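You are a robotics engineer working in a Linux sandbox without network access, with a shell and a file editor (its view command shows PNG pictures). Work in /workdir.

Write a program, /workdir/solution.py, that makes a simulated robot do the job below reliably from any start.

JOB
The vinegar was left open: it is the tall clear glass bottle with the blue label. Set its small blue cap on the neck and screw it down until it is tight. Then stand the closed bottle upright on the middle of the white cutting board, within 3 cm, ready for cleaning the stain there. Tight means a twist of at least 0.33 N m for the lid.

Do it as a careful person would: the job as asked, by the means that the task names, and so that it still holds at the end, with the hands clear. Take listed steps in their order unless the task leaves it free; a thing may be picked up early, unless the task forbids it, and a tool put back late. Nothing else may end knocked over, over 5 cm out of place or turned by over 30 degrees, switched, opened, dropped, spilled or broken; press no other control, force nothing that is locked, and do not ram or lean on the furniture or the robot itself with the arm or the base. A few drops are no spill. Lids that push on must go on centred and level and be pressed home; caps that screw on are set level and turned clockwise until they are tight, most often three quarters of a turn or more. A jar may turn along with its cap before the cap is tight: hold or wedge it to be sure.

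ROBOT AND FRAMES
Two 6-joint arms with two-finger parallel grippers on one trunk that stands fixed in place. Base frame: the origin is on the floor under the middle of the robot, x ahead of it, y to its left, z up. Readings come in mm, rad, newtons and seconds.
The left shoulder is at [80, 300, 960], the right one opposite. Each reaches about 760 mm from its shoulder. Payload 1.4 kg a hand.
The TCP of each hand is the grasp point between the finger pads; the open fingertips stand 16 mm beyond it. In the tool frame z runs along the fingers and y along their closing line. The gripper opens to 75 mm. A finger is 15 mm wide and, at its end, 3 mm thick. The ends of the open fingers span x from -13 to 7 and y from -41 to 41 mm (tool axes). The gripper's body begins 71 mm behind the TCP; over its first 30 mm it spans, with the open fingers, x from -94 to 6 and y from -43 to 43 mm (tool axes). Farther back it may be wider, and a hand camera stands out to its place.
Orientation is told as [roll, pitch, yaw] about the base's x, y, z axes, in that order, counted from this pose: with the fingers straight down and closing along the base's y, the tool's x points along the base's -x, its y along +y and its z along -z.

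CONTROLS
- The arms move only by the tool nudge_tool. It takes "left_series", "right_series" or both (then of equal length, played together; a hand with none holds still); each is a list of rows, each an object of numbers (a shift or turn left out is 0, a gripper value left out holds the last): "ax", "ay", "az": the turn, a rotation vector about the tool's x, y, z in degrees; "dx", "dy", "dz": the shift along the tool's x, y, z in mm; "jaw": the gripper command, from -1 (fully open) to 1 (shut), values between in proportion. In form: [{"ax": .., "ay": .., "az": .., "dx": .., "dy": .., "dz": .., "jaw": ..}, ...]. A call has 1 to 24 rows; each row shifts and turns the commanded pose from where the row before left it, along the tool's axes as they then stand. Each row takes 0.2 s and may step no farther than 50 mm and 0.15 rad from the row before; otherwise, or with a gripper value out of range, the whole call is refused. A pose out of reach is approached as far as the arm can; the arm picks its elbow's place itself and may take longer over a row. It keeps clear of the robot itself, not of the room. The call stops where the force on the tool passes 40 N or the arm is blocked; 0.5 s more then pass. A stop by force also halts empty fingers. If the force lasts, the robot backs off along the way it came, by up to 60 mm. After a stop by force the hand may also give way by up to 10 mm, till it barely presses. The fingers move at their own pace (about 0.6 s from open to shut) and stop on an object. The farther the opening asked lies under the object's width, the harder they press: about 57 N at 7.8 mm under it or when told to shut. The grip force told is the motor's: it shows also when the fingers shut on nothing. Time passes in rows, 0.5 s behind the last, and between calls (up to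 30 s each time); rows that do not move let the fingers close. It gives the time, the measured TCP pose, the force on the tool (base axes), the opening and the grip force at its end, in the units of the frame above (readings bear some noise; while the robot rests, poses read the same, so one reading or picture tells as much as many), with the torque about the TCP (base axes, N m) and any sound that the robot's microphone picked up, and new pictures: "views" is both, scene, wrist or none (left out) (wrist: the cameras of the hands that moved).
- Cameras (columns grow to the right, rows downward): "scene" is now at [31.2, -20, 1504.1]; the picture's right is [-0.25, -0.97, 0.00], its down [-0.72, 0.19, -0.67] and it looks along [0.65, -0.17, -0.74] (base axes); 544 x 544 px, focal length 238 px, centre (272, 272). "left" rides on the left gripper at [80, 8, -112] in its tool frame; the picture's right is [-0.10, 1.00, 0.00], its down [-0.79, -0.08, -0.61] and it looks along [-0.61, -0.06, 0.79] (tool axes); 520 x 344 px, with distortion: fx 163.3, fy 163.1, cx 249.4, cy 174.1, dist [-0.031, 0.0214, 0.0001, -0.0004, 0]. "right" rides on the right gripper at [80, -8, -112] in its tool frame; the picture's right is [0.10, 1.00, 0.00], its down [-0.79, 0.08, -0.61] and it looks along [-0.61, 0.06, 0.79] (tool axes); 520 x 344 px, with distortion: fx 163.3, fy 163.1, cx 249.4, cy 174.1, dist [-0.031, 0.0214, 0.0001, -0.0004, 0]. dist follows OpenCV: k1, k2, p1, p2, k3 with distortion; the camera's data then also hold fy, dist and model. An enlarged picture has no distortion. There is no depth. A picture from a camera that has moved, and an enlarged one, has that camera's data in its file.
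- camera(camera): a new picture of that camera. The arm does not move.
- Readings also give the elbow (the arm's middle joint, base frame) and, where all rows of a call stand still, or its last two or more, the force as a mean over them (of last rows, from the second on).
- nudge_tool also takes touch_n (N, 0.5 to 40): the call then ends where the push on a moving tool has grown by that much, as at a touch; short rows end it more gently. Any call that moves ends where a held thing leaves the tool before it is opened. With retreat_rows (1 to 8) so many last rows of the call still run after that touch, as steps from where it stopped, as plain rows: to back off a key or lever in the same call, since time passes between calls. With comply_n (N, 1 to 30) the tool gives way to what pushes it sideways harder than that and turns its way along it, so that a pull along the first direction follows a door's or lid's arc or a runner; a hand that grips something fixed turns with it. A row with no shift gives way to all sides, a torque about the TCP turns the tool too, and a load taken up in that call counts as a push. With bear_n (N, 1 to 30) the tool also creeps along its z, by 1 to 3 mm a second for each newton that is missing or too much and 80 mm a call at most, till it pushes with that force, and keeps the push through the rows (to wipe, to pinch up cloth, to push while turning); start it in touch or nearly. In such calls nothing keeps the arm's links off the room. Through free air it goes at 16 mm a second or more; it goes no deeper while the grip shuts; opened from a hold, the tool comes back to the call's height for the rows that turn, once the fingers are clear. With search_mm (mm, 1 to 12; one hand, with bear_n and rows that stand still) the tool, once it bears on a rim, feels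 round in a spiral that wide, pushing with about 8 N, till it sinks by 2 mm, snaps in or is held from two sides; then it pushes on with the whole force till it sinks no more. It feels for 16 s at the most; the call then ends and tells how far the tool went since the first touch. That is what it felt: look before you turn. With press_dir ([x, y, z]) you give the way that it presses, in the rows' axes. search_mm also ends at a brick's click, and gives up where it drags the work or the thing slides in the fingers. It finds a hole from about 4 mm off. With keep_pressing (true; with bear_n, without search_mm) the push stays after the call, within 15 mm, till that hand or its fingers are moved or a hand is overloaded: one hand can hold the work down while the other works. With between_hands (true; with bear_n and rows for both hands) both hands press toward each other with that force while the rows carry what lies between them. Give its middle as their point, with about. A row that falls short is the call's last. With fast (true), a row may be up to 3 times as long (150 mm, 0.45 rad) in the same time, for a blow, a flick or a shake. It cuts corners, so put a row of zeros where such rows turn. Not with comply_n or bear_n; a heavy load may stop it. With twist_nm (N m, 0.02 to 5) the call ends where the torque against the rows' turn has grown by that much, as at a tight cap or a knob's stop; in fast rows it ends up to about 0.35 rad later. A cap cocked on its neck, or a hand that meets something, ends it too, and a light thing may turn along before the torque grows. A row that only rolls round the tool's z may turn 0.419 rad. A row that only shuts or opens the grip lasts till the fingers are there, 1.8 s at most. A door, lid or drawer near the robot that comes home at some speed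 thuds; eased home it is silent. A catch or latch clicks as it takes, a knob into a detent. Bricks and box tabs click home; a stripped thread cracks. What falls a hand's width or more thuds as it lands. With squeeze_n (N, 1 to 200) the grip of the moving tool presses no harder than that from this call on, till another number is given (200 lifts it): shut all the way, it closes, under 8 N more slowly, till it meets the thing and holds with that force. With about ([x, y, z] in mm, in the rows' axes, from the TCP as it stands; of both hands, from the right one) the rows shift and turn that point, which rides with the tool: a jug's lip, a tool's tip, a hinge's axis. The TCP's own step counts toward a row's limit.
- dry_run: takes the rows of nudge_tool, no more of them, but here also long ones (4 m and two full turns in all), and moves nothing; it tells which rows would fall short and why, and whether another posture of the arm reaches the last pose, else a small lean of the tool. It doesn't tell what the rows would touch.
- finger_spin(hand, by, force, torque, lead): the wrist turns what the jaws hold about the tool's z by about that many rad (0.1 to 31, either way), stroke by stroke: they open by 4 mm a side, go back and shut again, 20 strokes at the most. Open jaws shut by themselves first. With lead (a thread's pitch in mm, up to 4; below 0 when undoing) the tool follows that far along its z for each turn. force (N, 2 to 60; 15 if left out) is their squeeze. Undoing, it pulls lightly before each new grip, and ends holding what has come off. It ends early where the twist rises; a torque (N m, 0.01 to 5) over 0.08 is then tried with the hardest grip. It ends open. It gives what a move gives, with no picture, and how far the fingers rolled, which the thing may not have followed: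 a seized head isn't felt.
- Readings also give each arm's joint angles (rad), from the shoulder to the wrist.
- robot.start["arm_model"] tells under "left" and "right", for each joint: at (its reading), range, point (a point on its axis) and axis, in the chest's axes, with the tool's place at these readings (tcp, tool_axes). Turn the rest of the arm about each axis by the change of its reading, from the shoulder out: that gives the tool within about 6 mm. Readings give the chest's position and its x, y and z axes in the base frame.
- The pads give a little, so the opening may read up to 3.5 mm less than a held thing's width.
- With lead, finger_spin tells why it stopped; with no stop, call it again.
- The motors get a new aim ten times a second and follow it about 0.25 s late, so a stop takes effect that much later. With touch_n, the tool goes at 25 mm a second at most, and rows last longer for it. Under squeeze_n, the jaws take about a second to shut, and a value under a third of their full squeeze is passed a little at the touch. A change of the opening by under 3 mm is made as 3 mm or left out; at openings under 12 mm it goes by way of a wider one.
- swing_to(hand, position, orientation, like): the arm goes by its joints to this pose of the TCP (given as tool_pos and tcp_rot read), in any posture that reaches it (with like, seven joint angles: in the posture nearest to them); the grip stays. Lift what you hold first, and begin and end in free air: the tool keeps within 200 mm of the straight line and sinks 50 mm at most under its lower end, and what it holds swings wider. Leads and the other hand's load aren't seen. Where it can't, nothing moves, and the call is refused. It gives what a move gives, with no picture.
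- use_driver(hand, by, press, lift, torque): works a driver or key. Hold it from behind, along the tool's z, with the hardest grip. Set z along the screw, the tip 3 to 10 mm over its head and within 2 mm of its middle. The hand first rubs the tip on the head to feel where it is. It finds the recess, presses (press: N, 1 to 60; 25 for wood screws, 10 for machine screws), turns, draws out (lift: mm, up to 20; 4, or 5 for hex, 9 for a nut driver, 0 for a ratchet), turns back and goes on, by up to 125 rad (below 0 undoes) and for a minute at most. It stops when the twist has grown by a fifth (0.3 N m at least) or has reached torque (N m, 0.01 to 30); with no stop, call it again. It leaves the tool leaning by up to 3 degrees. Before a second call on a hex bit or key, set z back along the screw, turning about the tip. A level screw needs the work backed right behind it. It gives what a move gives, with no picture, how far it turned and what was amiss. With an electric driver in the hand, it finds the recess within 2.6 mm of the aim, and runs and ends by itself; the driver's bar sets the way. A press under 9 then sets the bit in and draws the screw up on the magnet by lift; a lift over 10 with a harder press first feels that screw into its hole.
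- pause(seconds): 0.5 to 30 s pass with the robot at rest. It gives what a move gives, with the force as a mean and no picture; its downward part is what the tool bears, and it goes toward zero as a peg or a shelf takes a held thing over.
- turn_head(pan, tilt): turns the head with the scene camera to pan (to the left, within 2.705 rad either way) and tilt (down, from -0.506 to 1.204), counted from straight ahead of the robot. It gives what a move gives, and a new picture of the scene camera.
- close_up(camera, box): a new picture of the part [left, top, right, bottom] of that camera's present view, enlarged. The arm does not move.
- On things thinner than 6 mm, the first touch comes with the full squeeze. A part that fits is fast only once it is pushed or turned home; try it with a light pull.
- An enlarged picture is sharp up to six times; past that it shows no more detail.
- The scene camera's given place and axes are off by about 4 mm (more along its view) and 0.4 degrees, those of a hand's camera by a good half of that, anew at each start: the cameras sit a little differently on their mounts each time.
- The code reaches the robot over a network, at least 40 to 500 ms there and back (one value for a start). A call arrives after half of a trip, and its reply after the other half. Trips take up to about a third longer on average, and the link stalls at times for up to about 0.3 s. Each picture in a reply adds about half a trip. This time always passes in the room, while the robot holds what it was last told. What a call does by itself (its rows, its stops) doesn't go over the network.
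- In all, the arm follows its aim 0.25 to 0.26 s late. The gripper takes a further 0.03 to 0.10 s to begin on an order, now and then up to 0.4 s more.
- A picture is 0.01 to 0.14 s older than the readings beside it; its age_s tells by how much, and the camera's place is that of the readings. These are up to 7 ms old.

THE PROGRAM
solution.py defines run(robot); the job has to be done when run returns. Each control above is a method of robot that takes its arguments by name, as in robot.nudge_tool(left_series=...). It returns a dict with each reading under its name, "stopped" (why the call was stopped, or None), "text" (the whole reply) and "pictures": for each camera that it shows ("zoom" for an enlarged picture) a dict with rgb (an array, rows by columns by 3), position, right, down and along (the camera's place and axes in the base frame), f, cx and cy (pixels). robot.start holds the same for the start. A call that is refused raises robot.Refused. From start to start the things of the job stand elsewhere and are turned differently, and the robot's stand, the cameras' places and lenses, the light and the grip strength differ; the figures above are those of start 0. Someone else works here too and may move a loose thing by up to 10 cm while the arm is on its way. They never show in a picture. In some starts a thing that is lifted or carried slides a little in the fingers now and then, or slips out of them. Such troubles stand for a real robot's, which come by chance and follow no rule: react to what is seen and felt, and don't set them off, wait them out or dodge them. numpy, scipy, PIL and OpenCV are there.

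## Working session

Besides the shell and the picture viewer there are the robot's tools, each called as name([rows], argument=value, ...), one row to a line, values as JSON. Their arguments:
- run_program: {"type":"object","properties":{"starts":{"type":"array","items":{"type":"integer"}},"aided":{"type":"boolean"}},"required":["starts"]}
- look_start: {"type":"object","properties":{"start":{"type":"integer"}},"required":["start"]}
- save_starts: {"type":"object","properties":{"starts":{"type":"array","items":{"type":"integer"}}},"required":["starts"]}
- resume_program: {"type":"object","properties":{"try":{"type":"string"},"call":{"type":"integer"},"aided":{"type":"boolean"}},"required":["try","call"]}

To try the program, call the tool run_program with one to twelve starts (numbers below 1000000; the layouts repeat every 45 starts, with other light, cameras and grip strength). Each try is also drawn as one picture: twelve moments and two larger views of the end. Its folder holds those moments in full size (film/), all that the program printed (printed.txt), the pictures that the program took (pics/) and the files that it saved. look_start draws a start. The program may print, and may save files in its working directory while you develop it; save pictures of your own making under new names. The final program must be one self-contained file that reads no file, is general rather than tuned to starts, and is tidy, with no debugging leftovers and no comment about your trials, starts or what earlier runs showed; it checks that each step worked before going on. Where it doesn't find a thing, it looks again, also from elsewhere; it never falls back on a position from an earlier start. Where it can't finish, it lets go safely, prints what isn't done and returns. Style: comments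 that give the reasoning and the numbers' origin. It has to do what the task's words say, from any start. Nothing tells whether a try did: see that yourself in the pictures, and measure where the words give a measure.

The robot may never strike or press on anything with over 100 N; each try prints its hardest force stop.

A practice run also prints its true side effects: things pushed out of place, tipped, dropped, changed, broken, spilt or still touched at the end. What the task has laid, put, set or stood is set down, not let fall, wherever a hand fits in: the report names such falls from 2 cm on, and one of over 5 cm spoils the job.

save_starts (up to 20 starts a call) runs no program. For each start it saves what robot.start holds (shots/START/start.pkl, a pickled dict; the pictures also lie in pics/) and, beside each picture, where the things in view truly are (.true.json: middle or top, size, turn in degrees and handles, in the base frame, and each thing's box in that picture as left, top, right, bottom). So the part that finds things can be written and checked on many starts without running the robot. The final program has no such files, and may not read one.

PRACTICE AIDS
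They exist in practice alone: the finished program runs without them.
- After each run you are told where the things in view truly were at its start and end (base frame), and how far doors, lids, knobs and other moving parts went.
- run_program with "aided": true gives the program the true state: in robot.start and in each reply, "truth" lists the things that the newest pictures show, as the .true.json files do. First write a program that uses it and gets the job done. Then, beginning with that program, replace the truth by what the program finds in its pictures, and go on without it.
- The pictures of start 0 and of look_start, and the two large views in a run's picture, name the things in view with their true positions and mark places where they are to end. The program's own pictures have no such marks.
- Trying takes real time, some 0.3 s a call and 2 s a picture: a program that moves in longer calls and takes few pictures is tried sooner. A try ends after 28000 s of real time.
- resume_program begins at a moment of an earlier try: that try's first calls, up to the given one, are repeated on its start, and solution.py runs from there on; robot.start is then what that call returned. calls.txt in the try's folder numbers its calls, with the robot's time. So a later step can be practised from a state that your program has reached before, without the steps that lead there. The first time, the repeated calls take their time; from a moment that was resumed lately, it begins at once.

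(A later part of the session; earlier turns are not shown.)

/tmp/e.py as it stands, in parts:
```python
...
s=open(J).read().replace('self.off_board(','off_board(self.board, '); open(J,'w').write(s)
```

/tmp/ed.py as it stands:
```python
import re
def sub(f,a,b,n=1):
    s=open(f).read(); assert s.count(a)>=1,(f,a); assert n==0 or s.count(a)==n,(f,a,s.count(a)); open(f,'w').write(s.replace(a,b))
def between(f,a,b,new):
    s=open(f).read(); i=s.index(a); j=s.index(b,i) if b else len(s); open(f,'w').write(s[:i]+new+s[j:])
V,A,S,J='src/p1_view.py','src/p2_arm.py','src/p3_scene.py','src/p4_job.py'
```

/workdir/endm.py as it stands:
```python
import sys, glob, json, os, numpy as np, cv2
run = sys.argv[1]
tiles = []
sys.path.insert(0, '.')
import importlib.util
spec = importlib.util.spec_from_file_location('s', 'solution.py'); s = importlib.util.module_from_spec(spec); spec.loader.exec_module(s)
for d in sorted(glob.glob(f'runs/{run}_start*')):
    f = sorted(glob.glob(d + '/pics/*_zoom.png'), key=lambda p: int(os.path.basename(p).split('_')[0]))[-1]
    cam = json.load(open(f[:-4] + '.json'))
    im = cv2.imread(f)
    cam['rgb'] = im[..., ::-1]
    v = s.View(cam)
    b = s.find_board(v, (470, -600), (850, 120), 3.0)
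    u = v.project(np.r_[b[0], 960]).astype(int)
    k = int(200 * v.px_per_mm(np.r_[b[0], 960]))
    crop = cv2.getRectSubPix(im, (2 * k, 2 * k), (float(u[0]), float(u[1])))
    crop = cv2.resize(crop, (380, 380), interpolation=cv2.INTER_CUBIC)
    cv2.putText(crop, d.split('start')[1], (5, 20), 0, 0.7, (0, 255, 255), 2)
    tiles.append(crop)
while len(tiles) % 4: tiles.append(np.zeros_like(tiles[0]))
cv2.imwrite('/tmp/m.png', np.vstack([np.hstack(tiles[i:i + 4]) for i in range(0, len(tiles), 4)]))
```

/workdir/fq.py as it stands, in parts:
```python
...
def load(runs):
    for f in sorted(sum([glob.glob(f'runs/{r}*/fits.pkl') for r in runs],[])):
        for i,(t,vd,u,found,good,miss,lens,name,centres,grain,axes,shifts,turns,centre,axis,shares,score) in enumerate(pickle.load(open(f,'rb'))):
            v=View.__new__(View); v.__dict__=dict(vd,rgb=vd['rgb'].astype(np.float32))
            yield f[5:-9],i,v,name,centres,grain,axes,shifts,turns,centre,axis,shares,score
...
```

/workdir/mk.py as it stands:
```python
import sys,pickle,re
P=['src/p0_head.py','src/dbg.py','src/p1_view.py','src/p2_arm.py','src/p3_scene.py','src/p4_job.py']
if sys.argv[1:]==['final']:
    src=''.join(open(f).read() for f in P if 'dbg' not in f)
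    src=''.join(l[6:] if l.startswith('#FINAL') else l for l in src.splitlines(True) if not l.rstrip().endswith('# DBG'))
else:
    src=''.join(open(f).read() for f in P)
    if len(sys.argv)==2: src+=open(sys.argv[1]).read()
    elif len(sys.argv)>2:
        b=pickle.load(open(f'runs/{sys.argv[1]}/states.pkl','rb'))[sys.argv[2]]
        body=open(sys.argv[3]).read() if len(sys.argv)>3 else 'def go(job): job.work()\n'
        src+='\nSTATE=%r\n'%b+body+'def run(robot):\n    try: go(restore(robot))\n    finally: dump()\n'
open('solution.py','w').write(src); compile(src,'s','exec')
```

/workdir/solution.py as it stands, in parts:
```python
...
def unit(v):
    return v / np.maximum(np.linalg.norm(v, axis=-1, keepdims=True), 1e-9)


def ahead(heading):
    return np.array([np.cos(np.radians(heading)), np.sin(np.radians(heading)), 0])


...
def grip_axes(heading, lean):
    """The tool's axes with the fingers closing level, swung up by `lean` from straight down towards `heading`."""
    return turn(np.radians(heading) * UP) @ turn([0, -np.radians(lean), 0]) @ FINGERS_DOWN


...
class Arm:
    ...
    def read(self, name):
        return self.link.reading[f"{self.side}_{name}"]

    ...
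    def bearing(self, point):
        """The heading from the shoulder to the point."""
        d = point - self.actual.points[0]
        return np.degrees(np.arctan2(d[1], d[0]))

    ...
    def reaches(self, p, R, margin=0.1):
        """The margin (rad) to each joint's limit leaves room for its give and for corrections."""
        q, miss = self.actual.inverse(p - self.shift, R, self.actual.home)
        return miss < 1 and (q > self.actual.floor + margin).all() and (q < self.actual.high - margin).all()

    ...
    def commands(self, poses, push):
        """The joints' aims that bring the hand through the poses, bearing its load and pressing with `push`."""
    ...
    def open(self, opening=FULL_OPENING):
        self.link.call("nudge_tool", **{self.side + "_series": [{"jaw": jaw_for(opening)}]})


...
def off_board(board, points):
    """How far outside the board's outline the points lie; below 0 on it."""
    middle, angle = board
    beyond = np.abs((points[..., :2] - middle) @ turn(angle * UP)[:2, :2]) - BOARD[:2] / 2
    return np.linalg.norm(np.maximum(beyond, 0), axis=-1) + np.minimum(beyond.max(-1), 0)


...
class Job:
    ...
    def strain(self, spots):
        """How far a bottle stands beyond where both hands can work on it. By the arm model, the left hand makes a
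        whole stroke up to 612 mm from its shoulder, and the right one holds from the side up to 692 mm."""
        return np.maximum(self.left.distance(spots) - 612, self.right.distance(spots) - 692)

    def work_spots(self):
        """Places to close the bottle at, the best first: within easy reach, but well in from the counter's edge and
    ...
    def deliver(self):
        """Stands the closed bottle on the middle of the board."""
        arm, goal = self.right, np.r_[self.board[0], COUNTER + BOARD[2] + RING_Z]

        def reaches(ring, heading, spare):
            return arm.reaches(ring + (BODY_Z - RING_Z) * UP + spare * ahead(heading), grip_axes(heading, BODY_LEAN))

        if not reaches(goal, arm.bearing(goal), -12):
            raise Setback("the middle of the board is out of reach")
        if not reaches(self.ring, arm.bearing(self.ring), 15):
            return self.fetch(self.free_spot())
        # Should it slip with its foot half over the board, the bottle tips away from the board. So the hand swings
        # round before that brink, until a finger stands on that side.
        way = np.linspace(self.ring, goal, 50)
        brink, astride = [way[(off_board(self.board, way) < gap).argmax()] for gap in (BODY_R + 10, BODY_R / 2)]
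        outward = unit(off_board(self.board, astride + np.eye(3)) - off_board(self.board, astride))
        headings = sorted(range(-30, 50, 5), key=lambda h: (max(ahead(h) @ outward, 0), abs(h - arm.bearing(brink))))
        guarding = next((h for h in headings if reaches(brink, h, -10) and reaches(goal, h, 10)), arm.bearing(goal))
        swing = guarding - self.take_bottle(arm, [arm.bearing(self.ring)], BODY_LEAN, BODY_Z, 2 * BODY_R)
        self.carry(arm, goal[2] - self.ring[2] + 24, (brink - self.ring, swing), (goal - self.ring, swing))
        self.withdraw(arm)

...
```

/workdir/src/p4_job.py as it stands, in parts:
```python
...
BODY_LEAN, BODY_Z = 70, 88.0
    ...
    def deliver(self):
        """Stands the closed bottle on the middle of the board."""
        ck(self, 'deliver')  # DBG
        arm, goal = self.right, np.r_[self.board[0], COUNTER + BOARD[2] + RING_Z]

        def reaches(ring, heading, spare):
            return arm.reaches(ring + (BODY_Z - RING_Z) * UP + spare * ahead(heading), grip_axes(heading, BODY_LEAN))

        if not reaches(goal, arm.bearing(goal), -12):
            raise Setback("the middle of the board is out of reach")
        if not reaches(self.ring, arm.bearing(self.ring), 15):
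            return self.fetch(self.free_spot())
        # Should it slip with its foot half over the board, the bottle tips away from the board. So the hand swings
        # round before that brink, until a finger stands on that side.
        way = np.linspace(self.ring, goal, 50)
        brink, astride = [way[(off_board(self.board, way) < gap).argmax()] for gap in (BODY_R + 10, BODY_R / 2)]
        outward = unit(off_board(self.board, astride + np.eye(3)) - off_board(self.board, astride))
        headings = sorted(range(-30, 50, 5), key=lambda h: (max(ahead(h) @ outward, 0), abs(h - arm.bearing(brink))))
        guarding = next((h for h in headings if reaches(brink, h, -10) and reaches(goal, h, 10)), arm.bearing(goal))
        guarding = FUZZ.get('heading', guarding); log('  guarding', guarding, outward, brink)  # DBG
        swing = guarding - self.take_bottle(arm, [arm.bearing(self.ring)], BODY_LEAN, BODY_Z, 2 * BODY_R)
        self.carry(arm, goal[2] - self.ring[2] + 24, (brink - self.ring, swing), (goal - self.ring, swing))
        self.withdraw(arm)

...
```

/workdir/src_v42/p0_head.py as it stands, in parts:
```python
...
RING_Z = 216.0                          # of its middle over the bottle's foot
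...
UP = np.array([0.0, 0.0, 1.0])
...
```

```bash
cd /workdir && python3 - <<'EOF'
exec(open('/tmp/ed.py').read())
sub(J,"if reaches(brink, h, -10) and reaches(goal, h, 10))","if reaches(brink, h, 15) and reaches(goal, h, 15))")
EOF
python3 mk.py final && cat > hd.py <<'EOF'
import pickle, glob, json, numpy as np, importlib.util
spec = importlib.util.spec_from_file_location('s', 'solution.py'); s = importlib.util.module_from_spec(spec); spec.loader.exec_module(s)
class Rb: pass
out=[]
for n in range(45):
    r = Rb(); r.start = pickle.load(open(f'shots/{n}/start.pkl', 'rb'))
    T = json.load(open(sorted(glob.glob(f'shots/{n}/pics/*scene*.true.json'))[0]))
    T = T if isinstance(T, list) else T.get('things', T)
    get = lambda name: next((o for o in T if o['name'] == name), None)
    b, bo = get('plastic board'), get('condiment bottle')
    job = s.Job(r); job.board = np.array(b['centre'][:2]), np.radians(b['yaw'] % 180 - 90)
    job.ring = np.r_[bo['centre'][:2], 1066]
    if job.strain(job.ring) >= 0: job.ring = job.work_spots()[0]
    job.take_bottle = lambda arm, hs, *a: hs[0]
    job.withdraw = lambda a: 0
    def carry(arm, rise, *legs):
        h = arm.bearing(job.ring) + legs[0][1]
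        path = np.linspace(job.ring, job.ring + legs[1][0], 200); c = path[np.abs(s.off_board(job.board, path) - 15).argmin()]
        o = s.unit(s.off_board(job.board, c + np.eye(3)) - s.off_board(job.board, c))
        arm.load = 7.5
        P = [(job.ring + legs[0][0] * k + (88 + 35 - 216) * s.UP, s.grip_axes(arm.bearing(job.ring) + k * legs[0][1], 70)) for k in np.linspace(0, 1, 6)]
        P += [(job.ring + legs[1][0] + (88 + dz - 216) * s.UP, s.grip_axes(h, 70)) for dz in (24, 0)]
        C = np.array(arm.commands(P, np.zeros(6)))
        room = min((C - arm.as_read.floor).min(), (arm.as_read.high - C).min())
        out.append('%d: h %.0f off %.0f room %.2f' % (n, h, np.degrees(np.arccos(s.ahead(h) @ o)), room))
    job.carry = carry
    job.deliver()
print(' | '.join(out))
EOF
python3 hd.py
```

```text
0: h 0 off 94 room 0.78 | 1: h -15 off 94 room 0.54 | 2: h 15 off 93 room 0.78 | 3: h 30 off 92 room 0.63 | 4: h -15 off 94 room 0.59 | 5: h -10 off 94 room 0.29 | 6: h 0 off 90 room 0.79 | 7: h 0 off 90 room 0.76 | 8: h -15 off 93 room 0.70 | 9: h 5 off 94 room 0.78 | 10: h 0 off 90 room 0.78 | 11: h 10 off 90 room 0.61 | 12: h -15 off 93 room 0.69 | 13: h 10 off 90 room 0.87 | 14: h -15 off 90 room 0.65 | 15: h 0 off 93 room 0.77 | 16: h -5 off 90 room 0.67 | 17: h 15 off 94 room 0.91 | 18: h 5 off 91 room 0.76 | 19: h 0 off 90 room 0.55 | 20: h 0 off 90 room 0.87 | 21: h -5 off 92 room 0.79 | 22: h -5 off 94 room 0.64 | 23: h 0 off 90 room 0.83 | 24: h -5 off 91 room 0.60 | 25: h 0 off 90 room 0.81 | 26: h 5 off 93 room 0.63 | 27: h 5 off 94 room 0.57 | 28: h 0 off 90 room 0.75 | 29: h -10 off 88 room 0.21 | 30: h 20 off 93 room 0.78 | 31: h -5 off 88 room 0.12 | 32: h 0 off 90 room 0.89 | 33: h -15 off 90 room 0.64 | 34: h -10 off 93 room 0.69 | 35: h 5 off 90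 room 0.82 | 36: h 0 off 90 room 0.55 | 37: h 5 off 93 room 0.83 | 38: h -15 off 93 room 0.59 | 39: h 15 off 91 room 0.78 | 40: h -5 off 93 room 0.76 | 41: h 0 off 91 room 0.82 | 42: h 5 off 91 room 0.78 | 43: h 5 off 92 room 0.82 | 44: h 10 off 91 room 0.69
```

```bash
cd /workdir && python3 - <<'EOF'
exec(open('/tmp/ed.py').read())
sub(J,"""        def reaches(ring, heading, spare):
            return arm.reaches(ring + (BODY_Z - RING_Z) * UP + spare * ahead(heading), grip_axes(heading, BODY_LEAN))
""","""        def reaches(ring, heading, spare=0, margin=0.1):
            p = ring + (BODY_Z - RING_Z) * UP + spare * ahead(heading)
            return arm.reaches(p, grip_axes(heading, BODY_LEAN), margin)
""")
sub(J,"arm.bearing(goal), -12):","arm.bearing(goal), spare=-12):")
sub(J,"arm.bearing(self.ring), 15):","arm.bearing(self.ring), spare=15):")
sub(J,"""        guarding = next((h for h in headings if reaches(brink, h, 15) and reaches(goal, h, 15)), arm.bearing(goal))
""","""        # With the wrist turned that far, the bottle's weight takes up to 0.3 rad more of the joints' range.
        within_reach = (h for h in headings if reaches(brink, h, margin=0.4) and reaches(goal, h, margin=0.4))
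        guarding = next(within_reach, arm.bearing(goal))
""")
EOF
python3 mk.py final && python3 hd.py | tr '|' '\n' | sort -k7 | head -8; python3 hd.py | tr '|' '\n' | sort -k5 -n | head -6
```

```text
 5: h -10 off 94 room 0.29 
 31: h 0 off 83 room 0.32 
 29: h -5 off 83 room 0.38 
 1: h -15 off 94 room 0.54 
 19: h 0 off 90 room 0.55 
 36: h 0 off 90 room 0.55 
 27: h 5 off 94 room 0.57 
 38: h -15 off 93 room 0.59 
 29: h -5 off 83 room 0.38 
 31: h 0 off 83 room 0.32 
 10: h 0 off 90 room 0.78 
 11: h 10 off 90 room 0.61 
 13: h 10 off 90 room 0.87 
 14: h -15 off 90 room 0.65 
```

```bash
cd /workdir && python3 - <<'EOF'
exec(open('/tmp/ed.py').read())
sub(J,"# With the wrist turned that far, the bottle's weight takes up to 0.3 rad more of the joints' range.","# That stretches the arm. The margin covers the give under the bottle and keeps the elbow well bent.")
EOF
python3 mk.py final && awk 'length>120' solution.py; grep -n "DBG\|FUZZ\|fake\|log(\|NOHEAD" solution.py; sed -n '/def deliver/,/---- the cap/p' solution.py
```

```text
    def deliver(self):
        """Stands the closed bottle on the middle of the board."""
        arm, goal = self.right, np.r_[self.board[0], COUNTER + BOARD[2] + RING_Z]

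        def reaches(ring, heading, spare=0, margin=0.1):
            p = ring + (BODY_Z - RING_Z) * UP + spare * ahead(heading)
            return arm.reaches(p, grip_axes(heading, BODY_LEAN), margin)

        if not reaches(goal, arm.bearing(goal), spare=-12):
            raise Setback("the middle of the board is out of reach")
        if not reaches(self.ring, arm.bearing(self.ring), spare=15):
            return self.fetch(self.free_spot())
        # Should it slip with its foot half over the board, the bottle tips away from the board. So the hand swings
        # round before that brink, until a finger stands on that side.
        way = np.linspace(self.ring, goal, 50)
        brink, astride = [way[(off_board(self.board, way) < gap).argmax()] for gap in (BODY_R + 10, BODY_R / 2)]
        outward = unit(off_board(self.board, astride + np.eye(3)) - off_board(self.board, astride))
        headings = sorted(range(-30, 50, 5), key=lambda h: (max(ahead(h) @ outward, 0), abs(h - arm.bearing(brink))))
        # That stretches the arm. The margin covers the give under the bottle and keeps the elbow well bent.
        within_reach = (h for h in headings if reaches(brink, h, margin=0.4) and reaches(goal, h, margin=0.4))
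        guarding = next(within_reach, arm.bearing(goal))
        swing = guarding - self.take_bottle(arm, [arm.bearing(self.ring)], BODY_LEAN, BODY_Z, 2 * BODY_R)
        self.carry(arm, goal[2] - self.ring[2] + 24, (brink - self.ring, swing), (goal - self.ring, swing))
        self.withdraw(arm)

    # ---- the cap
```

run_program(starts=[4536,4537,4538,4539,4540,4541,4542,4543,4544,9029,9031,9005])

```text
start 4536: the program ran to its end; ended at 232 s after 172 calls; force stops 0; side effects: none; picture: runs/048_start4536/film.png
truly, at the start (base frame, mm): condiment bottle middle [594.0, 91.0, 966.0], turned -62.0 degrees; board top [640.0, -130.0, 861.0], turned -90.0 degrees; lid middle [620.0, 230.0, 859.0], turned -90.0 degrees; plastic board middle [640.0, -130.0, 855.0], turned -90.0 degrees
truly, at the end (base frame, mm): condiment bottle middle [643.0, -124.0, 977.0], turned -98.0 degrees; board top [640.0, -130.0, 861.0], turned -90.0 degrees
truly, parts that move: top drawer unit drawer slides from 0 (shut) to 663 (open) mm: 0 at the start, 0 to 0 on the way, 0 at the end; kettle switch turns from 0 (shut) to 14 (open) degrees: 0 at the start, 0 to 0 on the way, 0 at the end; right pot cupboard door turns from 0 (shut) to 108 (open) degrees: 0 at the start, 0 to 0 on the way, 0 at the end; second drawer unit drawer slides from 0 (shut) to 663 (open) mm: 0 at the start, 0 to 0 on the way, 0 at the end
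Done: the bottle is closed tight and stands on the middle of the board.

start 4537: the program ran to its end; ended at 276 s after 198 calls; force stops 0; side effects: none; picture: runs/048_start4537/film.png
truly, at the start (base frame, mm): condiment bottle middle [645.0, 29.0, 966.0], turned -44.0 degrees; board top [636.0, -269.0, 861.0], turned -82.0 degrees; plastic board middle [636.0, -269.0, 855.0], turned -82.0 degrees; lid middle [620.0, 130.0, 859.0], turned -90.0 degrees
truly, at the end (base frame, mm): condiment bottle middle [639.0, -270.0, 977.0], turned -74.0 degrees; board top [636.0, -269.0, 861.0], turned -82.0 degrees; lid middle [639.0, -270.0, 1089.0], turned -28.0 degrees
truly, parts that move: kettle switch turns from 0 (shut) to 14 (open) degrees: 0 at the start, 0 to 0 on the way, 0 at the end; right pot cupboard door turns from 0 (shut) to 108 (open) degrees: 0 at the start, 0 to 0 on the way, 0 at the end; top drawer unit drawer slides from 0 (shut) to 663 (open) mm: 0 at the start, 0 to 0 on the way, 0 at the end; second drawer unit drawer slides from 0 (shut) to 663 (open) mm: 0 at the start, 0 to 0 on the way, 0 at the end
Done: the bottle is closed tight and stands on the middle of the board.

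start 4538: the program ran to its end; ended at 348 s after 245 calls; force stops 0; side effects: none; picture: runs/048_start4538/film.png
truly, at the start (base frame, mm): condiment bottle middle [678.0, 65.0, 966.0], turned -65.0 degrees; board top [640.0, -203.0, 861.0], turned 78.0 degrees; lid middle [620.0, 230.0, 859.0], turned -90.0 degrees; plastic board middle [640.0, -203.0, 855.0], turned 78.0 degrees
truly, at the end (base frame, mm): condiment bottle middle [645.0, -198.0, 977.0], turned -117.0 degrees; board top [640.0, -203.0, 861.0], turned 78.0 degrees
truly, parts that move: top drawer unit drawer slides from 0 (shut) to 663 (open) mm: 0 at the start, 0 to 0 on the way, 0 at the end; kettle switch turns from 0 (shut) to 14 (open) degrees: 0 at the start, 0 to 0 on the way, 0 at the end; right pot cupboard door turns from 0 (shut) to 108 (open) degrees: 0 at the start, 0 to 0 on the way, 0 at the end; second drawer unit drawer slides from 0 (shut) to 663 (open) mm: 0 at the start, 0 to 0 on the way, 0 at the end
Setback: the bottle slipped from the fingers.
Done: the bottle is closed tight and stands on the middle of the board.

start 4539: the program ran to its end; ended at 388 s after 283 calls; force stops 0; side effects: none; picture: runs/048_start4539/film.png
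truly, at the start (base frame, mm): condiment bottle middle [655.0, 120.0, 966.0], turned -94.0 degrees; board top [581.0, -244.0, 861.0], turned -74.0 degrees; plastic board middle [581.0, -244.0, 855.0], turned -74.0 degrees; lid middle [570.0, 180.0, 859.0], turned -90.0 degrees; top drawer unit drawer middle [773.0, -340.0, 726.0], slid to 0.0 (shut 0.0, open 663.0); left pot cupboard door middle [489.0, 409.0, 460.0], turned to 0.0 degrees (shut 0.0, open 108.0)
truly, at the end (base frame, mm): condiment bottle middle [594.0, -244.0, 977.0], turned -120.0 degrees; board top [581.0, -244.0, 861.0], turned -74.0 degrees; plastic board middle [581.0, -244.0, 855.0], turned -74.0 degrees; lid middle [594.0, -244.0, 1089.0], turned -19.0 degrees
truly, parts that move: top drawer unit drawer slides from 0 (shut) to 663 (open) mm: 0 at the start, 0 to 0 on the way, 0 at the end; left pot cupboard door turns from 0 (shut) to 108 (open) degrees: 0 at the start, 0 to 0 on the way, 0 at the end; kettle switch turns from 0 (shut) to 14 (open) degrees: 0 at the start, 0 to 0 on the way, 0 at the end; right pot cupboard door turns from 0 (shut) to 108 (open) degrees: 0 at the start, 0 to 0 on the way, 0 at the end; second drawer unit drawer slides from 0 (shut) to 663 (open) mm: 0 at the start, 0 to 0 on the way, 0 at the end
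Setback: stopped (right hand): the held thing left the tool; the commanded pose is now the measured one.
Setback: the bottle slipped from the fingers.
Setback: the bottle slipped from the fingers.
Done: the bottle is closed tight and stands on the middle of the board.

start 4540: the program ran to its end; ended at 322 s after 202 calls; force stops 0; side effects: none; picture: runs/048_start4540/film.png
truly, at the start (base frame, mm): condiment bottle middle [646.0, 90.0, 966.0], turned -72.0 degrees; board top [663.0, -240.0, 861.0], turned 88.0 degrees; lid middle [620.0, 230.0, 859.0], turned -90.0 degrees; plastic board middle [663.0, -240.0, 855.0], turned 88.0 degrees
truly, at the end (base frame, mm): condiment bottle middle [670.0, -242.0, 977.0], turned -110.0 degrees; board top [663.0, -240.0, 861.0], turned 88.0 degrees
truly, parts that move: top drawer unit drawer slides from 0 (shut) to 663 (open) mm: 0 at the start, 0 to 0 on the way, 0 at the end; kettle switch turns from 0 (shut) to 14 (open) degrees: 0 at the start, 0 to 0 on the way, 0 at the end; right pot cupboard door turns from 0 (shut) to 108 (open) degrees: 0 at the start, 0 to 0 on the way, 0 at the end; second drawer unit drawer slides from 0 (shut) to 663 (open) mm: 0 at the start, 0 to 0 on the way, 0 at the end
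Done: the bottle is closed tight and stands on the middle of the board.

start 4541: the program ran to its end; ended at 314 s after 212 calls; force stops 0; side effects: none; picture: runs/048_start4541/film.png
truly, at the start (base frame, mm): condiment bottle middle [712.0, 71.0, 966.0], turned 166.0 degrees; board top [614.0, -177.0, 861.0], turned 91.0 degrees; plastic board middle [614.0, -177.0, 855.0], turned 91.0 degrees; lid middle [620.0, 180.0, 859.0], turned -90.0 degrees
truly, at the end (base frame, mm): condiment bottle middle [618.0, -171.0, 977.0], turned 121.0 degrees; board top [614.0, -177.0, 861.0], turned 91.0 degrees
truly, parts that move: kettle switch turns from 0 (shut) to 14 (open) degrees: 0 at the start, 0 to 0 on the way, 0 at the end; right pot cupboard door turns from 0 (shut) to 108 (open) degrees: 0 at the start, 0 to 0 on the way, 0 at the end; top drawer unit drawer slides from 0 (shut) to 663 (open) mm: 0 at the start, 0 to 0 on the way, 0 at the end; second drawer unit drawer slides from 0 (shut) to 663 (open) mm: 0 at the start, 0 to 0 on the way, 0 at the end
Done: the bottle is closed tight and stands on the middle of the board.

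start 4542: the program ran to its end; ended at 235 s after 175 calls; force stops 0; side effects: none; picture: runs/048_start4542/film.png
truly, at the start (base frame, mm): condiment bottle middle [629.0, 73.0, 966.0], turned -143.0 degrees; board top [614.0, -181.0, 861.0], turned 96.0 degrees; plastic board middle [614.0, -181.0, 855.0], turned 96.0 degrees; lid middle [620.0, 180.0, 859.0], turned -90.0 degrees
truly, at the end (base frame, mm): condiment bottle middle [622.0, -180.0, 977.0], turned -171.0 degrees; board top [614.0, -181.0, 861.0], turned 96.0 degrees
truly, parts that move: kettle switch turns from 0 (shut) to 14 (open) degrees: 0 at the start, 0 to 0 on the way, 0 at the end; right pot cupboard door turns from 0 (shut) to 108 (open) degrees: 0 at the start, 0 to 0 on the way, 0 at the end; top drawer unit drawer slides from 0 (shut) to 663 (open) mm: 0 at the start, 0 to 0 on the way, 0 at the end; second drawer unit drawer slides from 0 (shut) to 663 (open) mm: 0 at the start, 0 to 0 on the way, 0 at the end
Done: the bottle is closed tight and stands on the middle of the board.

start 4543: the program ran to its end; ended at 224 s after 174 calls; force stops 0; side effects: none; picture: runs/048_start4543/film.png
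truly, at the start (base frame, mm): condiment bottle middle [597.0, 69.0, 966.0], turned -146.0 degrees; board top [609.0, -203.0, 861.0], turned 97.0 degrees; plastic board middle [609.0, -203.0, 855.0], turned 97.0 degrees; lid middle [620.0, 180.0, 859.0], turned -90.0 degrees
truly, at the end (base frame, mm): condiment bottle middle [616.0, -206.0, 977.0], turned -176.0 degrees; board top [609.0, -203.0, 861.0], turned 98.0 degrees
truly, parts that move: kettle switch turns from 0 (shut) to 14 (open) degrees: 0 at the start, 0 to 0 on the way, 0 at the end; right pot cupboard door turns from 0 (shut) to 108 (open) degrees: 0 at the start, 0 to 0 on the way, 0 at the end; top drawer unit drawer slides from 0 (shut) to 663 (open) mm: 0 at the start, 0 to 0 on the way, 0 at the end; second drawer unit drawer slides from 0 (shut) to 663 (open) mm: 0 at the start, 0 to 0 on the way, 0 at the end
Done: the bottle is closed tight and stands on the middle of the board.

start 4544: the program ran to its end; ended at 255 s after 204 calls; force stops 0; side effects: none; picture: runs/048_start4544/film.png
truly, at the start (base frame, mm): condiment bottle middle [701.0, 128.0, 966.0], turned 28.0 degrees; board top [623.0, -120.0, 861.0], turned 101.0 degrees; lid middle [620.0, 180.0, 859.0], turned -90.0 degrees; plastic board middle [623.0, -120.0, 855.0], turned 101.0 degrees
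truly, at the end (base frame, mm): condiment bottle middle [627.0, -116.0, 977.0], turned -4.0 degrees; board top [623.0, -120.0, 861.0], turned 101.0 degrees
truly, parts that move: kettle switch turns from 0 (shut) to 14 (open) degrees: 0 at the start, 0 to 0 on the way, 0 at the end; right pot cupboard door turns from 0 (shut) to 108 (open) degrees: 0 at the start, 0 to 0 on the way, 0 at the end; top drawer unit drawer slides from 0 (shut) to 663 (open) mm: 0 at the start, 0 to 0 on the way, 0 at the end
Done: the bottle is closed tight and stands on the middle of the board.

start 9029: the program ran to its end; ended at 277 s after 204 calls; force stops 0; side effects: none; picture: runs/048_start9029/film.png
truly, at the start (base frame, mm): condiment bottle middle [692.0, 113.0, 966.0], turned 31.0 degrees; board top [601.0, -122.0, 861.0], turned -102.0 degrees; lid middle [620.0, 230.0, 859.0], turned -90.0 degrees; plastic board middle [601.0, -122.0, 855.0], turned -102.0 degrees
truly, at the end (base frame, mm): condiment bottle middle [606.0, -116.0, 977.0], turned -16.0 degrees; board top [601.0, -122.0, 861.0], turned -102.0 degrees
truly, parts that move: top drawer unit drawer slides from 0 (shut) to 663 (open) mm: 0 at the start, 0 to 0 on the way, 0 at the end; kettle switch turns from 0 (shut) to 14 (open) degrees: 0 at the start, 0 to 0 on the way, 0 at the end; right pot cupboard door turns from 0 (shut) to 108 (open) degrees: 0 at the start, 0 to 0 on the way, 0 at the end
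Done: the bottle is closed tight and stands on the middle of the board.

start 9031: the program ran to its end; ended at 292 s after 235 calls; force stops 0; side effects: none; picture: runs/048_start9031/film.png
truly, at the start (base frame, mm): condiment bottle middle [696.0, 150.0, 966.0], turned -130.0 degrees; board top [626.0, -83.0, 861.0], turned 83.0 degrees; lid middle [620.0, 180.0, 859.0], turned -90.0 degrees; plastic board middle [626.0, -83.0, 855.0], turned 83.0 degrees
truly, at the end (base frame, mm): condiment bottle middle [633.0, -77.0, 977.0], turned -174.0 degrees; board top [626.0, -83.0, 861.0], turned 83.0 degrees
truly, parts that move: kettle switch turns from 0 (shut) to 14 (open) degrees: 0 at the start, 0 to 0 on the way, 0 at the end; right pot cupboard door turns from 0 (shut) to 108 (open) degrees: 0 at the start, 0 to 0 on the way, 0 at the end; left pot cupboard door turns from 0 (shut) to 108 (open) degrees: 0 at the start, 0 to 0 on the way, 0 at the end; top drawer unit drawer slides from 0 (shut) to 663 (open) mm: 0 at the start, 0 to 0 on the way, 0 at the end
Done: the bottle is closed tight and stands on the middle of the board.

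start 9005: the program ran to its end; ended at 339 s after 239 calls; force stops 0; side effects: none; picture: runs/048_start9005/film.png
truly, at the start (base frame, mm): condiment bottle middle [666.0, 70.0, 966.0], turned -1.0 degrees; board top [682.0, -170.0, 861.0], turned -96.0 degrees; lid middle [670.0, 180.0, 859.0], turned -90.0 degrees; plastic board middle [682.0, -170.0, 855.0], turned -96.0 degrees
truly, at the end (base frame, mm): condiment bottle middle [692.0, -165.0, 977.0], turned -48.0 degrees; board top [682.0, -170.0, 861.0], turned -96.0 degrees
truly, parts that move: kettle switch turns from 0 (shut) to 14 (open) degrees: 0 at the start, 0 to 0 on the way, 0 at the end; right pot cupboard door turns from 0 (shut) to 108 (open) degrees: 0 at the start, 0 to 0 on the way, 0 at the end; left pot cupboard door turns from 0 (shut) to 108 (open) degrees: 0 at the start, 0 to 0 on the way, 0 at the end; top drawer unit drawer slides from 0 (shut) to 663 (open) mm: 0 at the start, 0 to 0 on the way, 0 at the end; second drawer unit drawer slides from 0 (shut) to 663 (open) mm: 0 at the start, 0 to 0 on the way, 0 at the end
Done: the bottle is closed tight and stands on the middle of the board.
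```

```bash
cd /workdir && python3 endm.py 048 && cp solution.py /tmp/final_v48.py && cp -r src src_v48
```

```text
(no output)
```

View /tmp/m.png

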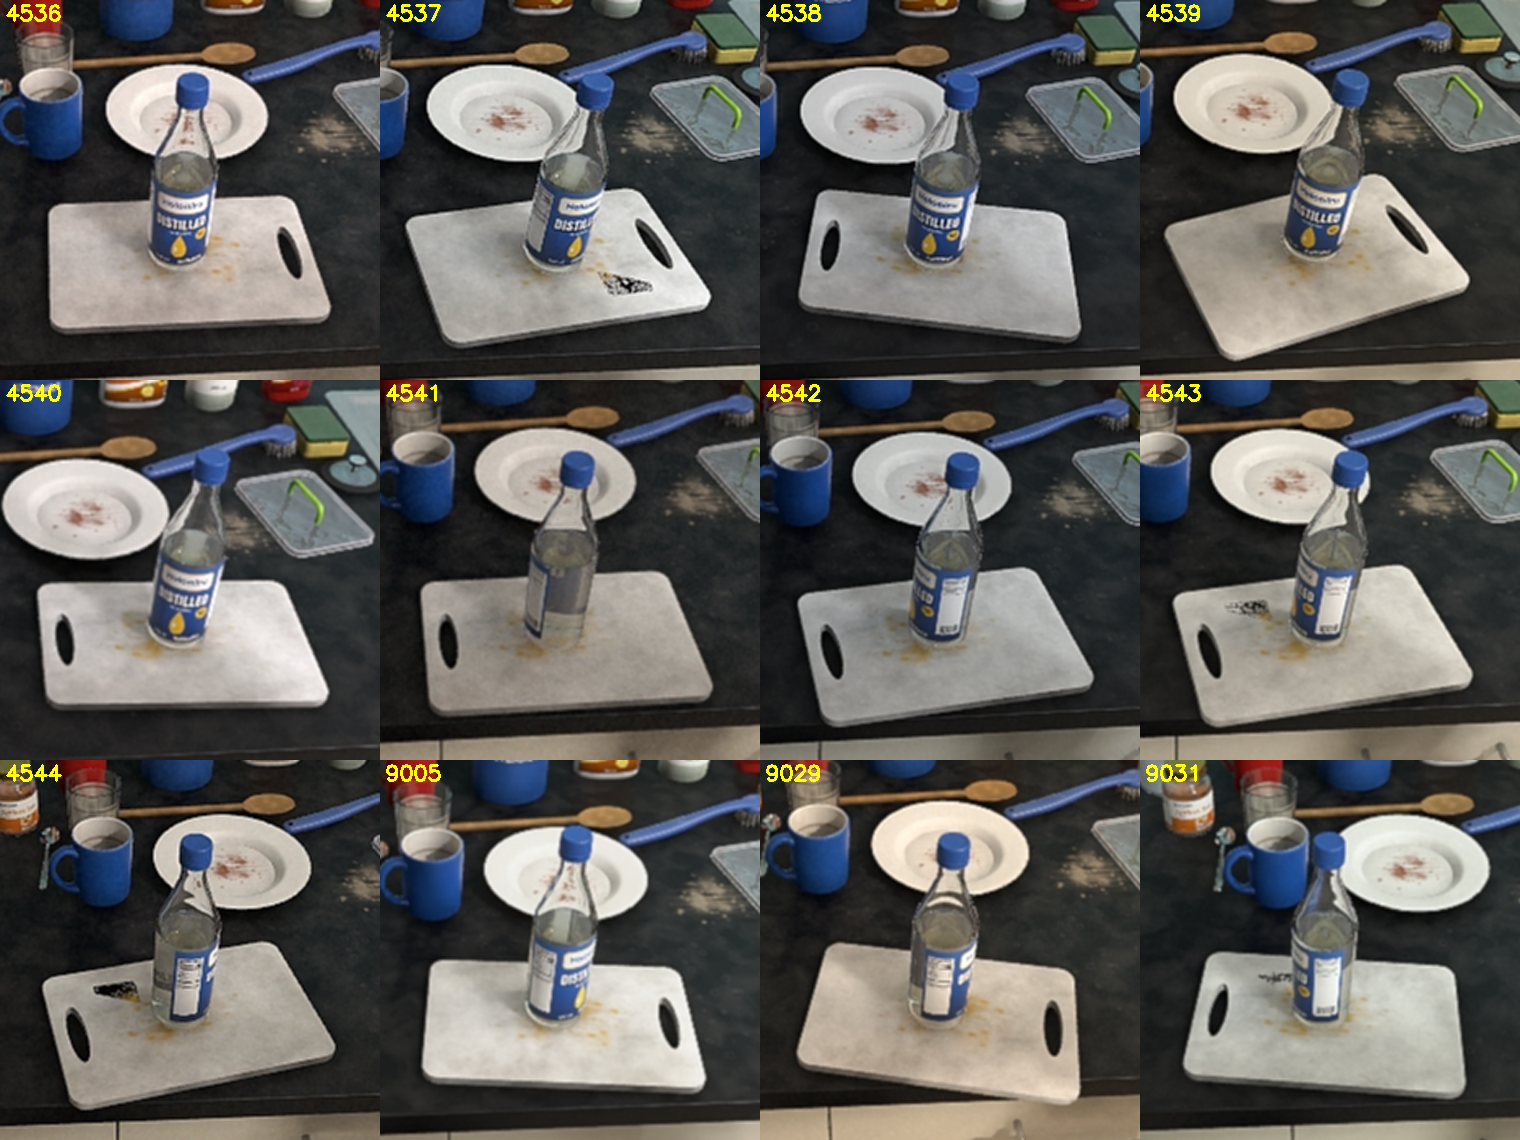

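run_program(starts=[9001,9003,9004,9008,9012,9014,9019,9024,9027,9032,9033,9034])

```text
start 9001: the program ran to its end; ended at 210 s after 169 calls; force stops 0; side effects: none; picture: runs/049_start9001/film.png
truly, at the start (base frame, mm): condiment bottle middle [546.0, 32.0, 966.0], turned -79.0 degrees; board top [588.0, -198.0, 861.0], turned -101.0 degrees; lid middle [570.0, 180.0, 859.0], turned -90.0 degrees; plastic board middle [588.0, -198.0, 855.0], turned -101.0 degrees; top drawer unit drawer middle [773.0, -340.0, 726.0], slid to 0.0 (shut 0.0, open 663.0)
truly, at the end (base frame, mm): condiment bottle middle [593.0, -193.0, 977.0], turned -125.0 degrees; board top [588.0, -198.0, 861.0], turned -101.0 degrees
truly, parts that move: top drawer unit drawer slides from 0 (shut) to 663 (open) mm: 0 at the start, 0 to 0 on the way, 0 at the end; kettle switch turns from 0 (shut) to 14 (open) degrees: 0 at the start, 0 to 0 on the way, 0 at the end; right pot cupboard door turns from 0 (shut) to 108 (open) degrees: 0 at the start, 0 to 0 on the way, 0 at the end; second drawer unit drawer slides from 0 (shut) to 663 (open) mm: 0 at the start, 0 to 0 on the way, 0 at the end
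Done: the bottle is closed tight and stands on the middle of the board.

start 9003: the program ran to its end; ended at 390 s after 227 calls; force stops 0; side effects: none; picture: runs/049_start9003/film.png
truly, at the start (base frame, mm): condiment bottle middle [718.0, 47.0, 966.0], turned -41.0 degrees; board top [678.0, -205.0, 861.0], turned -112.0 degrees; lid middle [670.0, 230.0, 859.0], turned -90.0 degrees; plastic board middle [678.0, -205.0, 855.0], turned -112.0 degrees
truly, at the end (base frame, mm): condiment bottle middle [683.0, -198.0, 977.0], turned -49.0 degrees; board top [678.0, -205.0, 861.0], turned -112.0 degrees
truly, parts that move: kettle switch turns from 0 (shut) to 14 (open) degrees: 0 at the start, 0 to 0 on the way, 0 at the end; right pot cupboard door turns from 0 (shut) to 108 (open) degrees: 0 at the start, 0 to 0 on the way, 0 at the end; top drawer unit drawer slides from 0 (shut) to 663 (open) mm: 0 at the start, 0 to 0 on the way, 0 at the end; second drawer unit drawer slides from 0 (shut) to 663 (open) mm: 0 at the start, 0 to 0 on the way, 0 at the end
Done: the bottle is closed tight and stands on the middle of the board.

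start 9004: the program ran to its end; ended at 223 s after 167 calls; force stops 0; side effects: none; picture: runs/049_start9004/film.png
truly, at the start (base frame, mm): condiment bottle middle [540.0, 31.0, 966.0], turned 73.0 degrees; board top [567.0, -228.0, 861.0], turned -101.0 degrees; plastic board middle [567.0, -228.0, 855.0], turned -101.0 degrees; lid middle [570.0, 130.0, 859.0], turned -90.0 degrees; top drawer unit drawer middle [773.0, -390.0, 726.0], slid to 0.0 (shut 0.0, open 663.0); left pot cupboard door middle [489.0, 359.0, 460.0], turned to 0.0 degrees (shut 0.0, open 108.0)
truly, at the end (base frame, mm): condiment bottle middle [574.0, -231.0, 977.0], turned 23.0 degrees; board top [567.0, -228.0, 861.0], turned -101.0 degrees; plastic board middle [567.0, -228.0, 855.0], turned -101.0 degrees; lid middle [574.0, -231.0, 1089.0], turned -47.0 degrees
truly, parts that move: top drawer unit drawer slides from 0 (shut) to 663 (open) mm: 0 at the start, 0 to 0 on the way, 0 at the end; left pot cupboard door turns from 0 (shut) to 108 (open) degrees: 0 at the start, 0 to 0 on the way, 0 at the end; kettle switch turns from 0 (shut) to 14 (open) degrees: 0 at the start, 0 to 0 on the way, 0 at the end; right pot cupboard door turns from 0 (shut) to 108 (open) degrees: 0 at the start, 0 to 0 on the way, 0 at the end; second drawer unit drawer slides from 0 (shut) to 663 (open) mm: 0 at the start, 0 to 0 on the way, 0 at the end
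Done: the bottle is closed tight and stands on the middle of the board.

start 9008: the program ran to its end; ended at 292 s after 211 calls; force stops 0; side effects: none; picture: runs/049_start9008/film.png
truly, at the start (base frame, mm): condiment bottle middle [692.0, 127.0, 966.0], turned -19.0 degrees; board top [605.0, -254.0, 861.0], turned -102.0 degrees; plastic board middle [605.0, -254.0, 855.0], turned -102.0 degrees; lid middle [620.0, 180.0, 859.0], turned -90.0 degrees
truly, at the end (base frame, mm): condiment bottle middle [606.0, -252.0, 977.0], turned -80.0 degrees; board top [605.0, -254.0, 861.0], turned -102.0 degrees; lid middle [606.0, -252.0, 1089.0], turned -46.0 degrees; plastic board middle [605.0, -254.0, 855.0], turned -102.0 degrees
truly, parts that move: kettle switch turns from 0 (shut) to 14 (open) degrees: 0 at the start, 0 to 0 on the way, 0 at the end; right pot cupboard door turns from 0 (shut) to 108 (open) degrees: 0 at the start, 0 to 0 on the way, 0 at the end; top drawer unit drawer slides from 0 (shut) to 663 (open) mm: 0 at the start, 0 to 0 on the way, 0 at the end; second drawer unit drawer slides from 0 (shut) to 663 (open) mm: 0 at the start, 0 to 0 on the way, 0 at the end
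Done: the bottle is closed tight and stands on the middle of the board.

start 9012: the program ran to its end; ended at 254 s after 215 calls; force stops 0; side effects: none; picture: runs/049_start9012/film.png
truly, at the start (base frame, mm): condiment bottle middle [713.0, 36.0, 966.0], turned -173.0 degrees; board top [625.0, -252.0, 861.0], turned 78.0 degrees; plastic board middle [625.0, -252.0, 855.0], turned 78.0 degrees; lid middle [620.0, 130.0, 859.0], turned -90.0 degrees
truly, at the end (base frame, mm): condiment bottle middle [631.0, -248.0, 977.0], turned 135.0 degrees; board top [625.0, -252.0, 861.0], turned 78.0 degrees; plastic board middle [625.0, -252.0, 855.0], turned 78.0 degrees; lid middle [631.0, -248.0, 1088.0], turned -45.0 degrees
truly, parts that move: kettle switch turns from 0 (shut) to 14 (open) degrees: 0 at the start, 0 to 0 on the way, 0 at the end; right pot cupboard door turns from 0 (shut) to 108 (open) degrees: 0 at the start, 0 to 0 on the way, 0 at the end; top drawer unit drawer slides from 0 (shut) to 663 (open) mm: 0 at the start, 0 to 0 on the way, 0 at the end; second drawer unit drawer slides from 0 (shut) to 663 (open) mm: 0 at the start, 0 to 0 on the way, 0 at the end
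Done: the bottle is closed tight and stands on the middle of the board.

start 9014: the program ran to its end; ended at 341 s after 219 calls; force stops 0; side effects: none; picture: runs/049_start9014/film.png
truly, at the start (base frame, mm): condiment bottle middle [719.0, 34.0, 966.0], turned -21.0 degrees; board top [608.0, -230.0, 861.0], turned 75.0 degrees; plastic board middle [608.0, -230.0, 855.0], turned 75.0 degrees; lid middle [620.0, 130.0, 859.0], turned -90.0 degrees
truly, at the end (base frame, mm): condiment bottle middle [612.0, -224.0, 977.0], turned -73.0 degrees; board top [608.0, -230.0, 861.0], turned 75.0 degrees
truly, parts that move: kettle switch turns from 0 (shut) to 14 (open) degrees: 0 at the start, 0 to 0 on the way, 0 at the end; right pot cupboard door turns from 0 (shut) to 108 (open) degrees: 0 at the start, 0 to 0 on the way, 0 at the end; top drawer unit drawer slides from 0 (shut) to 663 (open) mm: 0 at the start, 0 to 0 on the way, 0 at the end
Done: the bottle is closed tight and stands on the middle of the board.

start 9019: the program ran to its end; ended at 273 s after 204 calls; force stops 0; side effects: none; picture: runs/049_start9019/film.png
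truly, at the start (base frame, mm): condiment bottle middle [629.0, 121.0, 966.0], turned -24.0 degrees; board top [554.0, -121.0, 861.0], turned -90.0 degrees; lid middle [570.0, 230.0, 859.0], turned -90.0 degrees; plastic board middle [554.0, -121.0, 855.0], turned -90.0 degrees; top drawer unit drawer middle [773.0, -290.0, 726.0], slid to 0.0 (shut 0.0, open 663.0)
truly, at the end (base frame, mm): condiment bottle middle [556.0, -116.0, 977.0], turned -71.0 degrees; board top [554.0, -121.0, 861.0], turned -90.0 degrees
truly, parts that move: top drawer unit drawer slides from 0 (shut) to 663 (open) mm: 0 at the start, 0 to 0 on the way, 0 at the end; kettle switch turns from 0 (shut) to 14 (open) degrees: 0 at the start, 0 to 0 on the way, 0 at the end; right pot cupboard door turns from 0 (shut) to 108 (open) degrees: 0 at the start, 0 to 0 on the way, 0 at the end
Setback: stopped (left hand): the held thing left the tool; the commanded pose is now the measured one.
Done: the bottle is closed tight and stands on the middle of the board.

start 9024: the program ran to its end; ended at 381 s after 254 calls; force stops 0; side effects: none; picture: runs/049_start9024/film.png
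truly, at the start (base frame, mm): condiment bottle middle [749.0, 60.0, 966.0], turned 68.0 degrees; board top [709.0, -296.0, 861.0], turned -94.0 degrees; plastic board middle [709.0, -296.0, 855.0], turned -94.0 degrees; lid middle [670.0, 130.0, 859.0], turned -90.0 degrees
truly, at the end (base frame, mm): condiment bottle middle [715.0, -295.0, 977.0], turned 24.0 degrees; board top [709.0, -296.0, 861.0], turned -94.0 degrees
truly, parts that move: kettle switch turns from 0 (shut) to 14 (open) degrees: 0 at the start, 0 to 0 on the way, 0 at the end; right pot cupboard door turns from 0 (shut) to 108 (open) degrees: 0 at the start, 0 to 0 on the way, 0 at the end; left pot cupboard door turns from 0 (shut) to 108 (open) degrees: 0 at the start, 0 to 0 on the way, 0 at the end; top drawer unit drawer slides from 0 (shut) to 663 (open) mm: 0 at the start, 0 to 0 on the way, 0 at the end; second drawer unit drawer slides from 0 (shut) to 663 (open) mm: 0 at the start, 0 to 0 on the way, 0 at the end
Done: the bottle is closed tight and stands on the middle of the board.

start 9027: the program ran to its end; ended at 318 s after 251 calls; force stops 0; side effects: none; picture: runs/049_start9027/film.png
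truly, at the start (base frame, mm): condiment bottle middle [754.0, 22.0, 966.0], turned -35.0 degrees; board top [698.0, -286.0, 861.0], turned 99.0 degrees; plastic board middle [698.0, -286.0, 855.0], turned 99.0 degrees; lid middle [670.0, 130.0, 859.0], turned -90.0 degrees
truly, at the end (base frame, mm): condiment bottle middle [699.0, -284.0, 977.0], turned -67.0 degrees; board top [698.0, -286.0, 861.0], turned 99.0 degrees
truly, parts that move: kettle switch turns from 0 (shut) to 14 (open) degrees: 0 at the start, 0 to 0 on the way, 0 at the end; right pot cupboard door turns from 0 (shut) to 108 (open) degrees: 0 at the start, 0 to 0 on the way, 0 at the end; left pot cupboard door turns from 0 (shut) to 108 (open) degrees: 0 at the start, 0 to 0 on the way, 0 at the end; top drawer unit drawer slides from 0 (shut) to 663 (open) mm: 0 at the start, 0 to 0 on the way, 0 at the end; second drawer unit drawer slides from 0 (shut) to 663 (open) mm: 0 at the start, 0 to 0 on the way, 0 at the end
Done: the bottle is closed tight and stands on the middle of the board.

start 9032: the program ran to its end; ended at 361 s after 243 calls; force stops 0; side effects: none; picture: runs/049_start9032/film.png
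truly, at the start (base frame, mm): condiment bottle middle [651.0, 37.0, 966.0], turned -45.0 degrees; plastic board middle [568.0, -355.0, 855.0], turned -90.0 degrees; lid middle [570.0, 130.0, 859.0], turned -90.0 degrees; top drawer unit drawer middle [773.0, -390.0, 726.0], slid to 0.0 (shut 0.0, open 663.0); left pot cupboard door middle [489.0, 359.0, 460.0], turned to 0.0 degrees (shut 0.0, open 108.0)
truly, at the end (base frame, mm): condiment bottle middle [580.0, -358.0, 977.0], turned -75.0 degrees; board top [568.0, -355.0, 861.0], turned -91.0 degrees; plastic board middle [568.0, -355.0, 855.0], turned -91.0 degrees; lid middle [580.0, -358.0, 1089.0], turned -44.0 degrees
truly, parts that move: top drawer unit drawer slides from 0 (shut) to 663 (open) mm: 0 at the start, 0 to 0 on the way, 0 at the end; left pot cupboard door turns from 0 (shut) to 108 (open) degrees: 0 at the start, 0 to 0 on the way, 0 at the end; kettle switch turns from 0 (shut) to 14 (open) degrees: 0 at the start, 0 to 0 on the way, 0 at the end; right pot cupboard door turns from 0 (shut) to 108 (open) degrees: 0 at the start, 0 to 0 on the way, 0 at the end; second drawer unit drawer slides from 0 (shut) to 663 (open) mm: 0 at the start, 0 to 0 on the way, 0 at the end
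Setback: stopped (left hand): the held thing left the tool; the commanded pose is now the measured one.
Setback: the bottle slipped from the fingers.
Done: the bottle is closed tight and stands on the middle of the board.

start 9033: the program ran to its end; ended at 290 s after 204 calls; force stops 0; side effects: none; picture: runs/049_start9033/film.png
truly, at the start (base frame, mm): condiment bottle middle [666.0, 46.0, 966.0], turned 160.0 degrees; board top [618.0, -222.0, 861.0], turned 75.0 degrees; plastic board middle [618.0, -222.0, 855.0], turned 75.0 degrees; lid middle [620.0, 180.0, 859.0], turned -90.0 degrees
truly, at the end (base frame, mm): condiment bottle middle [624.0, -215.0, 977.0], turned 112.0 degrees; board top [618.0, -222.0, 861.0], turned 75.0 degrees
truly, parts that move: kettle switch turns from 0 (shut) to 14 (open) degrees: 0 at the start, 0 to 0 on the way, 0 at the end; right pot cupboard door turns from 0 (shut) to 108 (open) degrees: 0 at the start, 0 to 0 on the way, 0 at the end; top drawer unit drawer slides from 0 (shut) to 663 (open) mm: 0 at the start, 0 to 0 on the way, 0 at the end; second drawer unit drawer slides from 0 (shut) to 663 (open) mm: 0 at the start, 0 to 0 on the way, 0 at the end
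Done: the bottle is closed tight and stands on the middle of the board.

start 9034: the program ran to its end; ended at 333 s after 235 calls; force stops 0; side effects: none; picture: runs/049_start9034/film.png
truly, at the start (base frame, mm): condiment bottle middle [552.0, 111.0, 966.0], turned 12.0 degrees; board top [574.0, -240.0, 861.0], turned -118.0 degrees; plastic board middle [574.0, -240.0, 855.0], turned -118.0 degrees; lid middle [570.0, 180.0, 859.0], turned -90.0 degrees; top drawer unit drawer middle [773.0, -340.0, 726.0], slid to 0.0 (shut 0.0, open 663.0); left pot cupboard door middle [489.0, 409.0, 460.0], turned to 0.0 degrees (shut 0.0, open 108.0)
truly, at the end (base frame, mm): condiment bottle middle [579.0, -237.0, 977.0], turned -42.0 degrees; board top [574.0, -240.0, 861.0], turned -118.0 degrees; plastic board middle [574.0, -240.0, 855.0], turned -118.0 degrees; lid middle [579.0, -237.0, 1088.0], turned -55.0 degrees
truly, parts that move: top drawer unit drawer slides from 0 (shut) to 663 (open) mm: 0 at the start, 0 to 0 on the way, 0 at the end; left pot cupboard door turns from 0 (shut) to 108 (open) degrees: 0 at the start, 0 to 0 on the way, 0 at the end; kettle switch turns from 0 (shut) to 14 (open) degrees: 0 at the start, 0 to 0 on the way, 0 at the end; right pot cupboard door turns from 0 (shut) to 108 (open) degrees: 0 at the start, 0 to 0 on the way, 0 at the end; second drawer unit drawer slides from 0 (shut) to 663 (open) mm: 0 at the start, 0 to 0 on the way, 0 at the end
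Setback: stopped (left hand): the held thing left the tool; the commanded pose is now the measured one.
Done: the bottle is closed tight and stands on the middle of the board.
```

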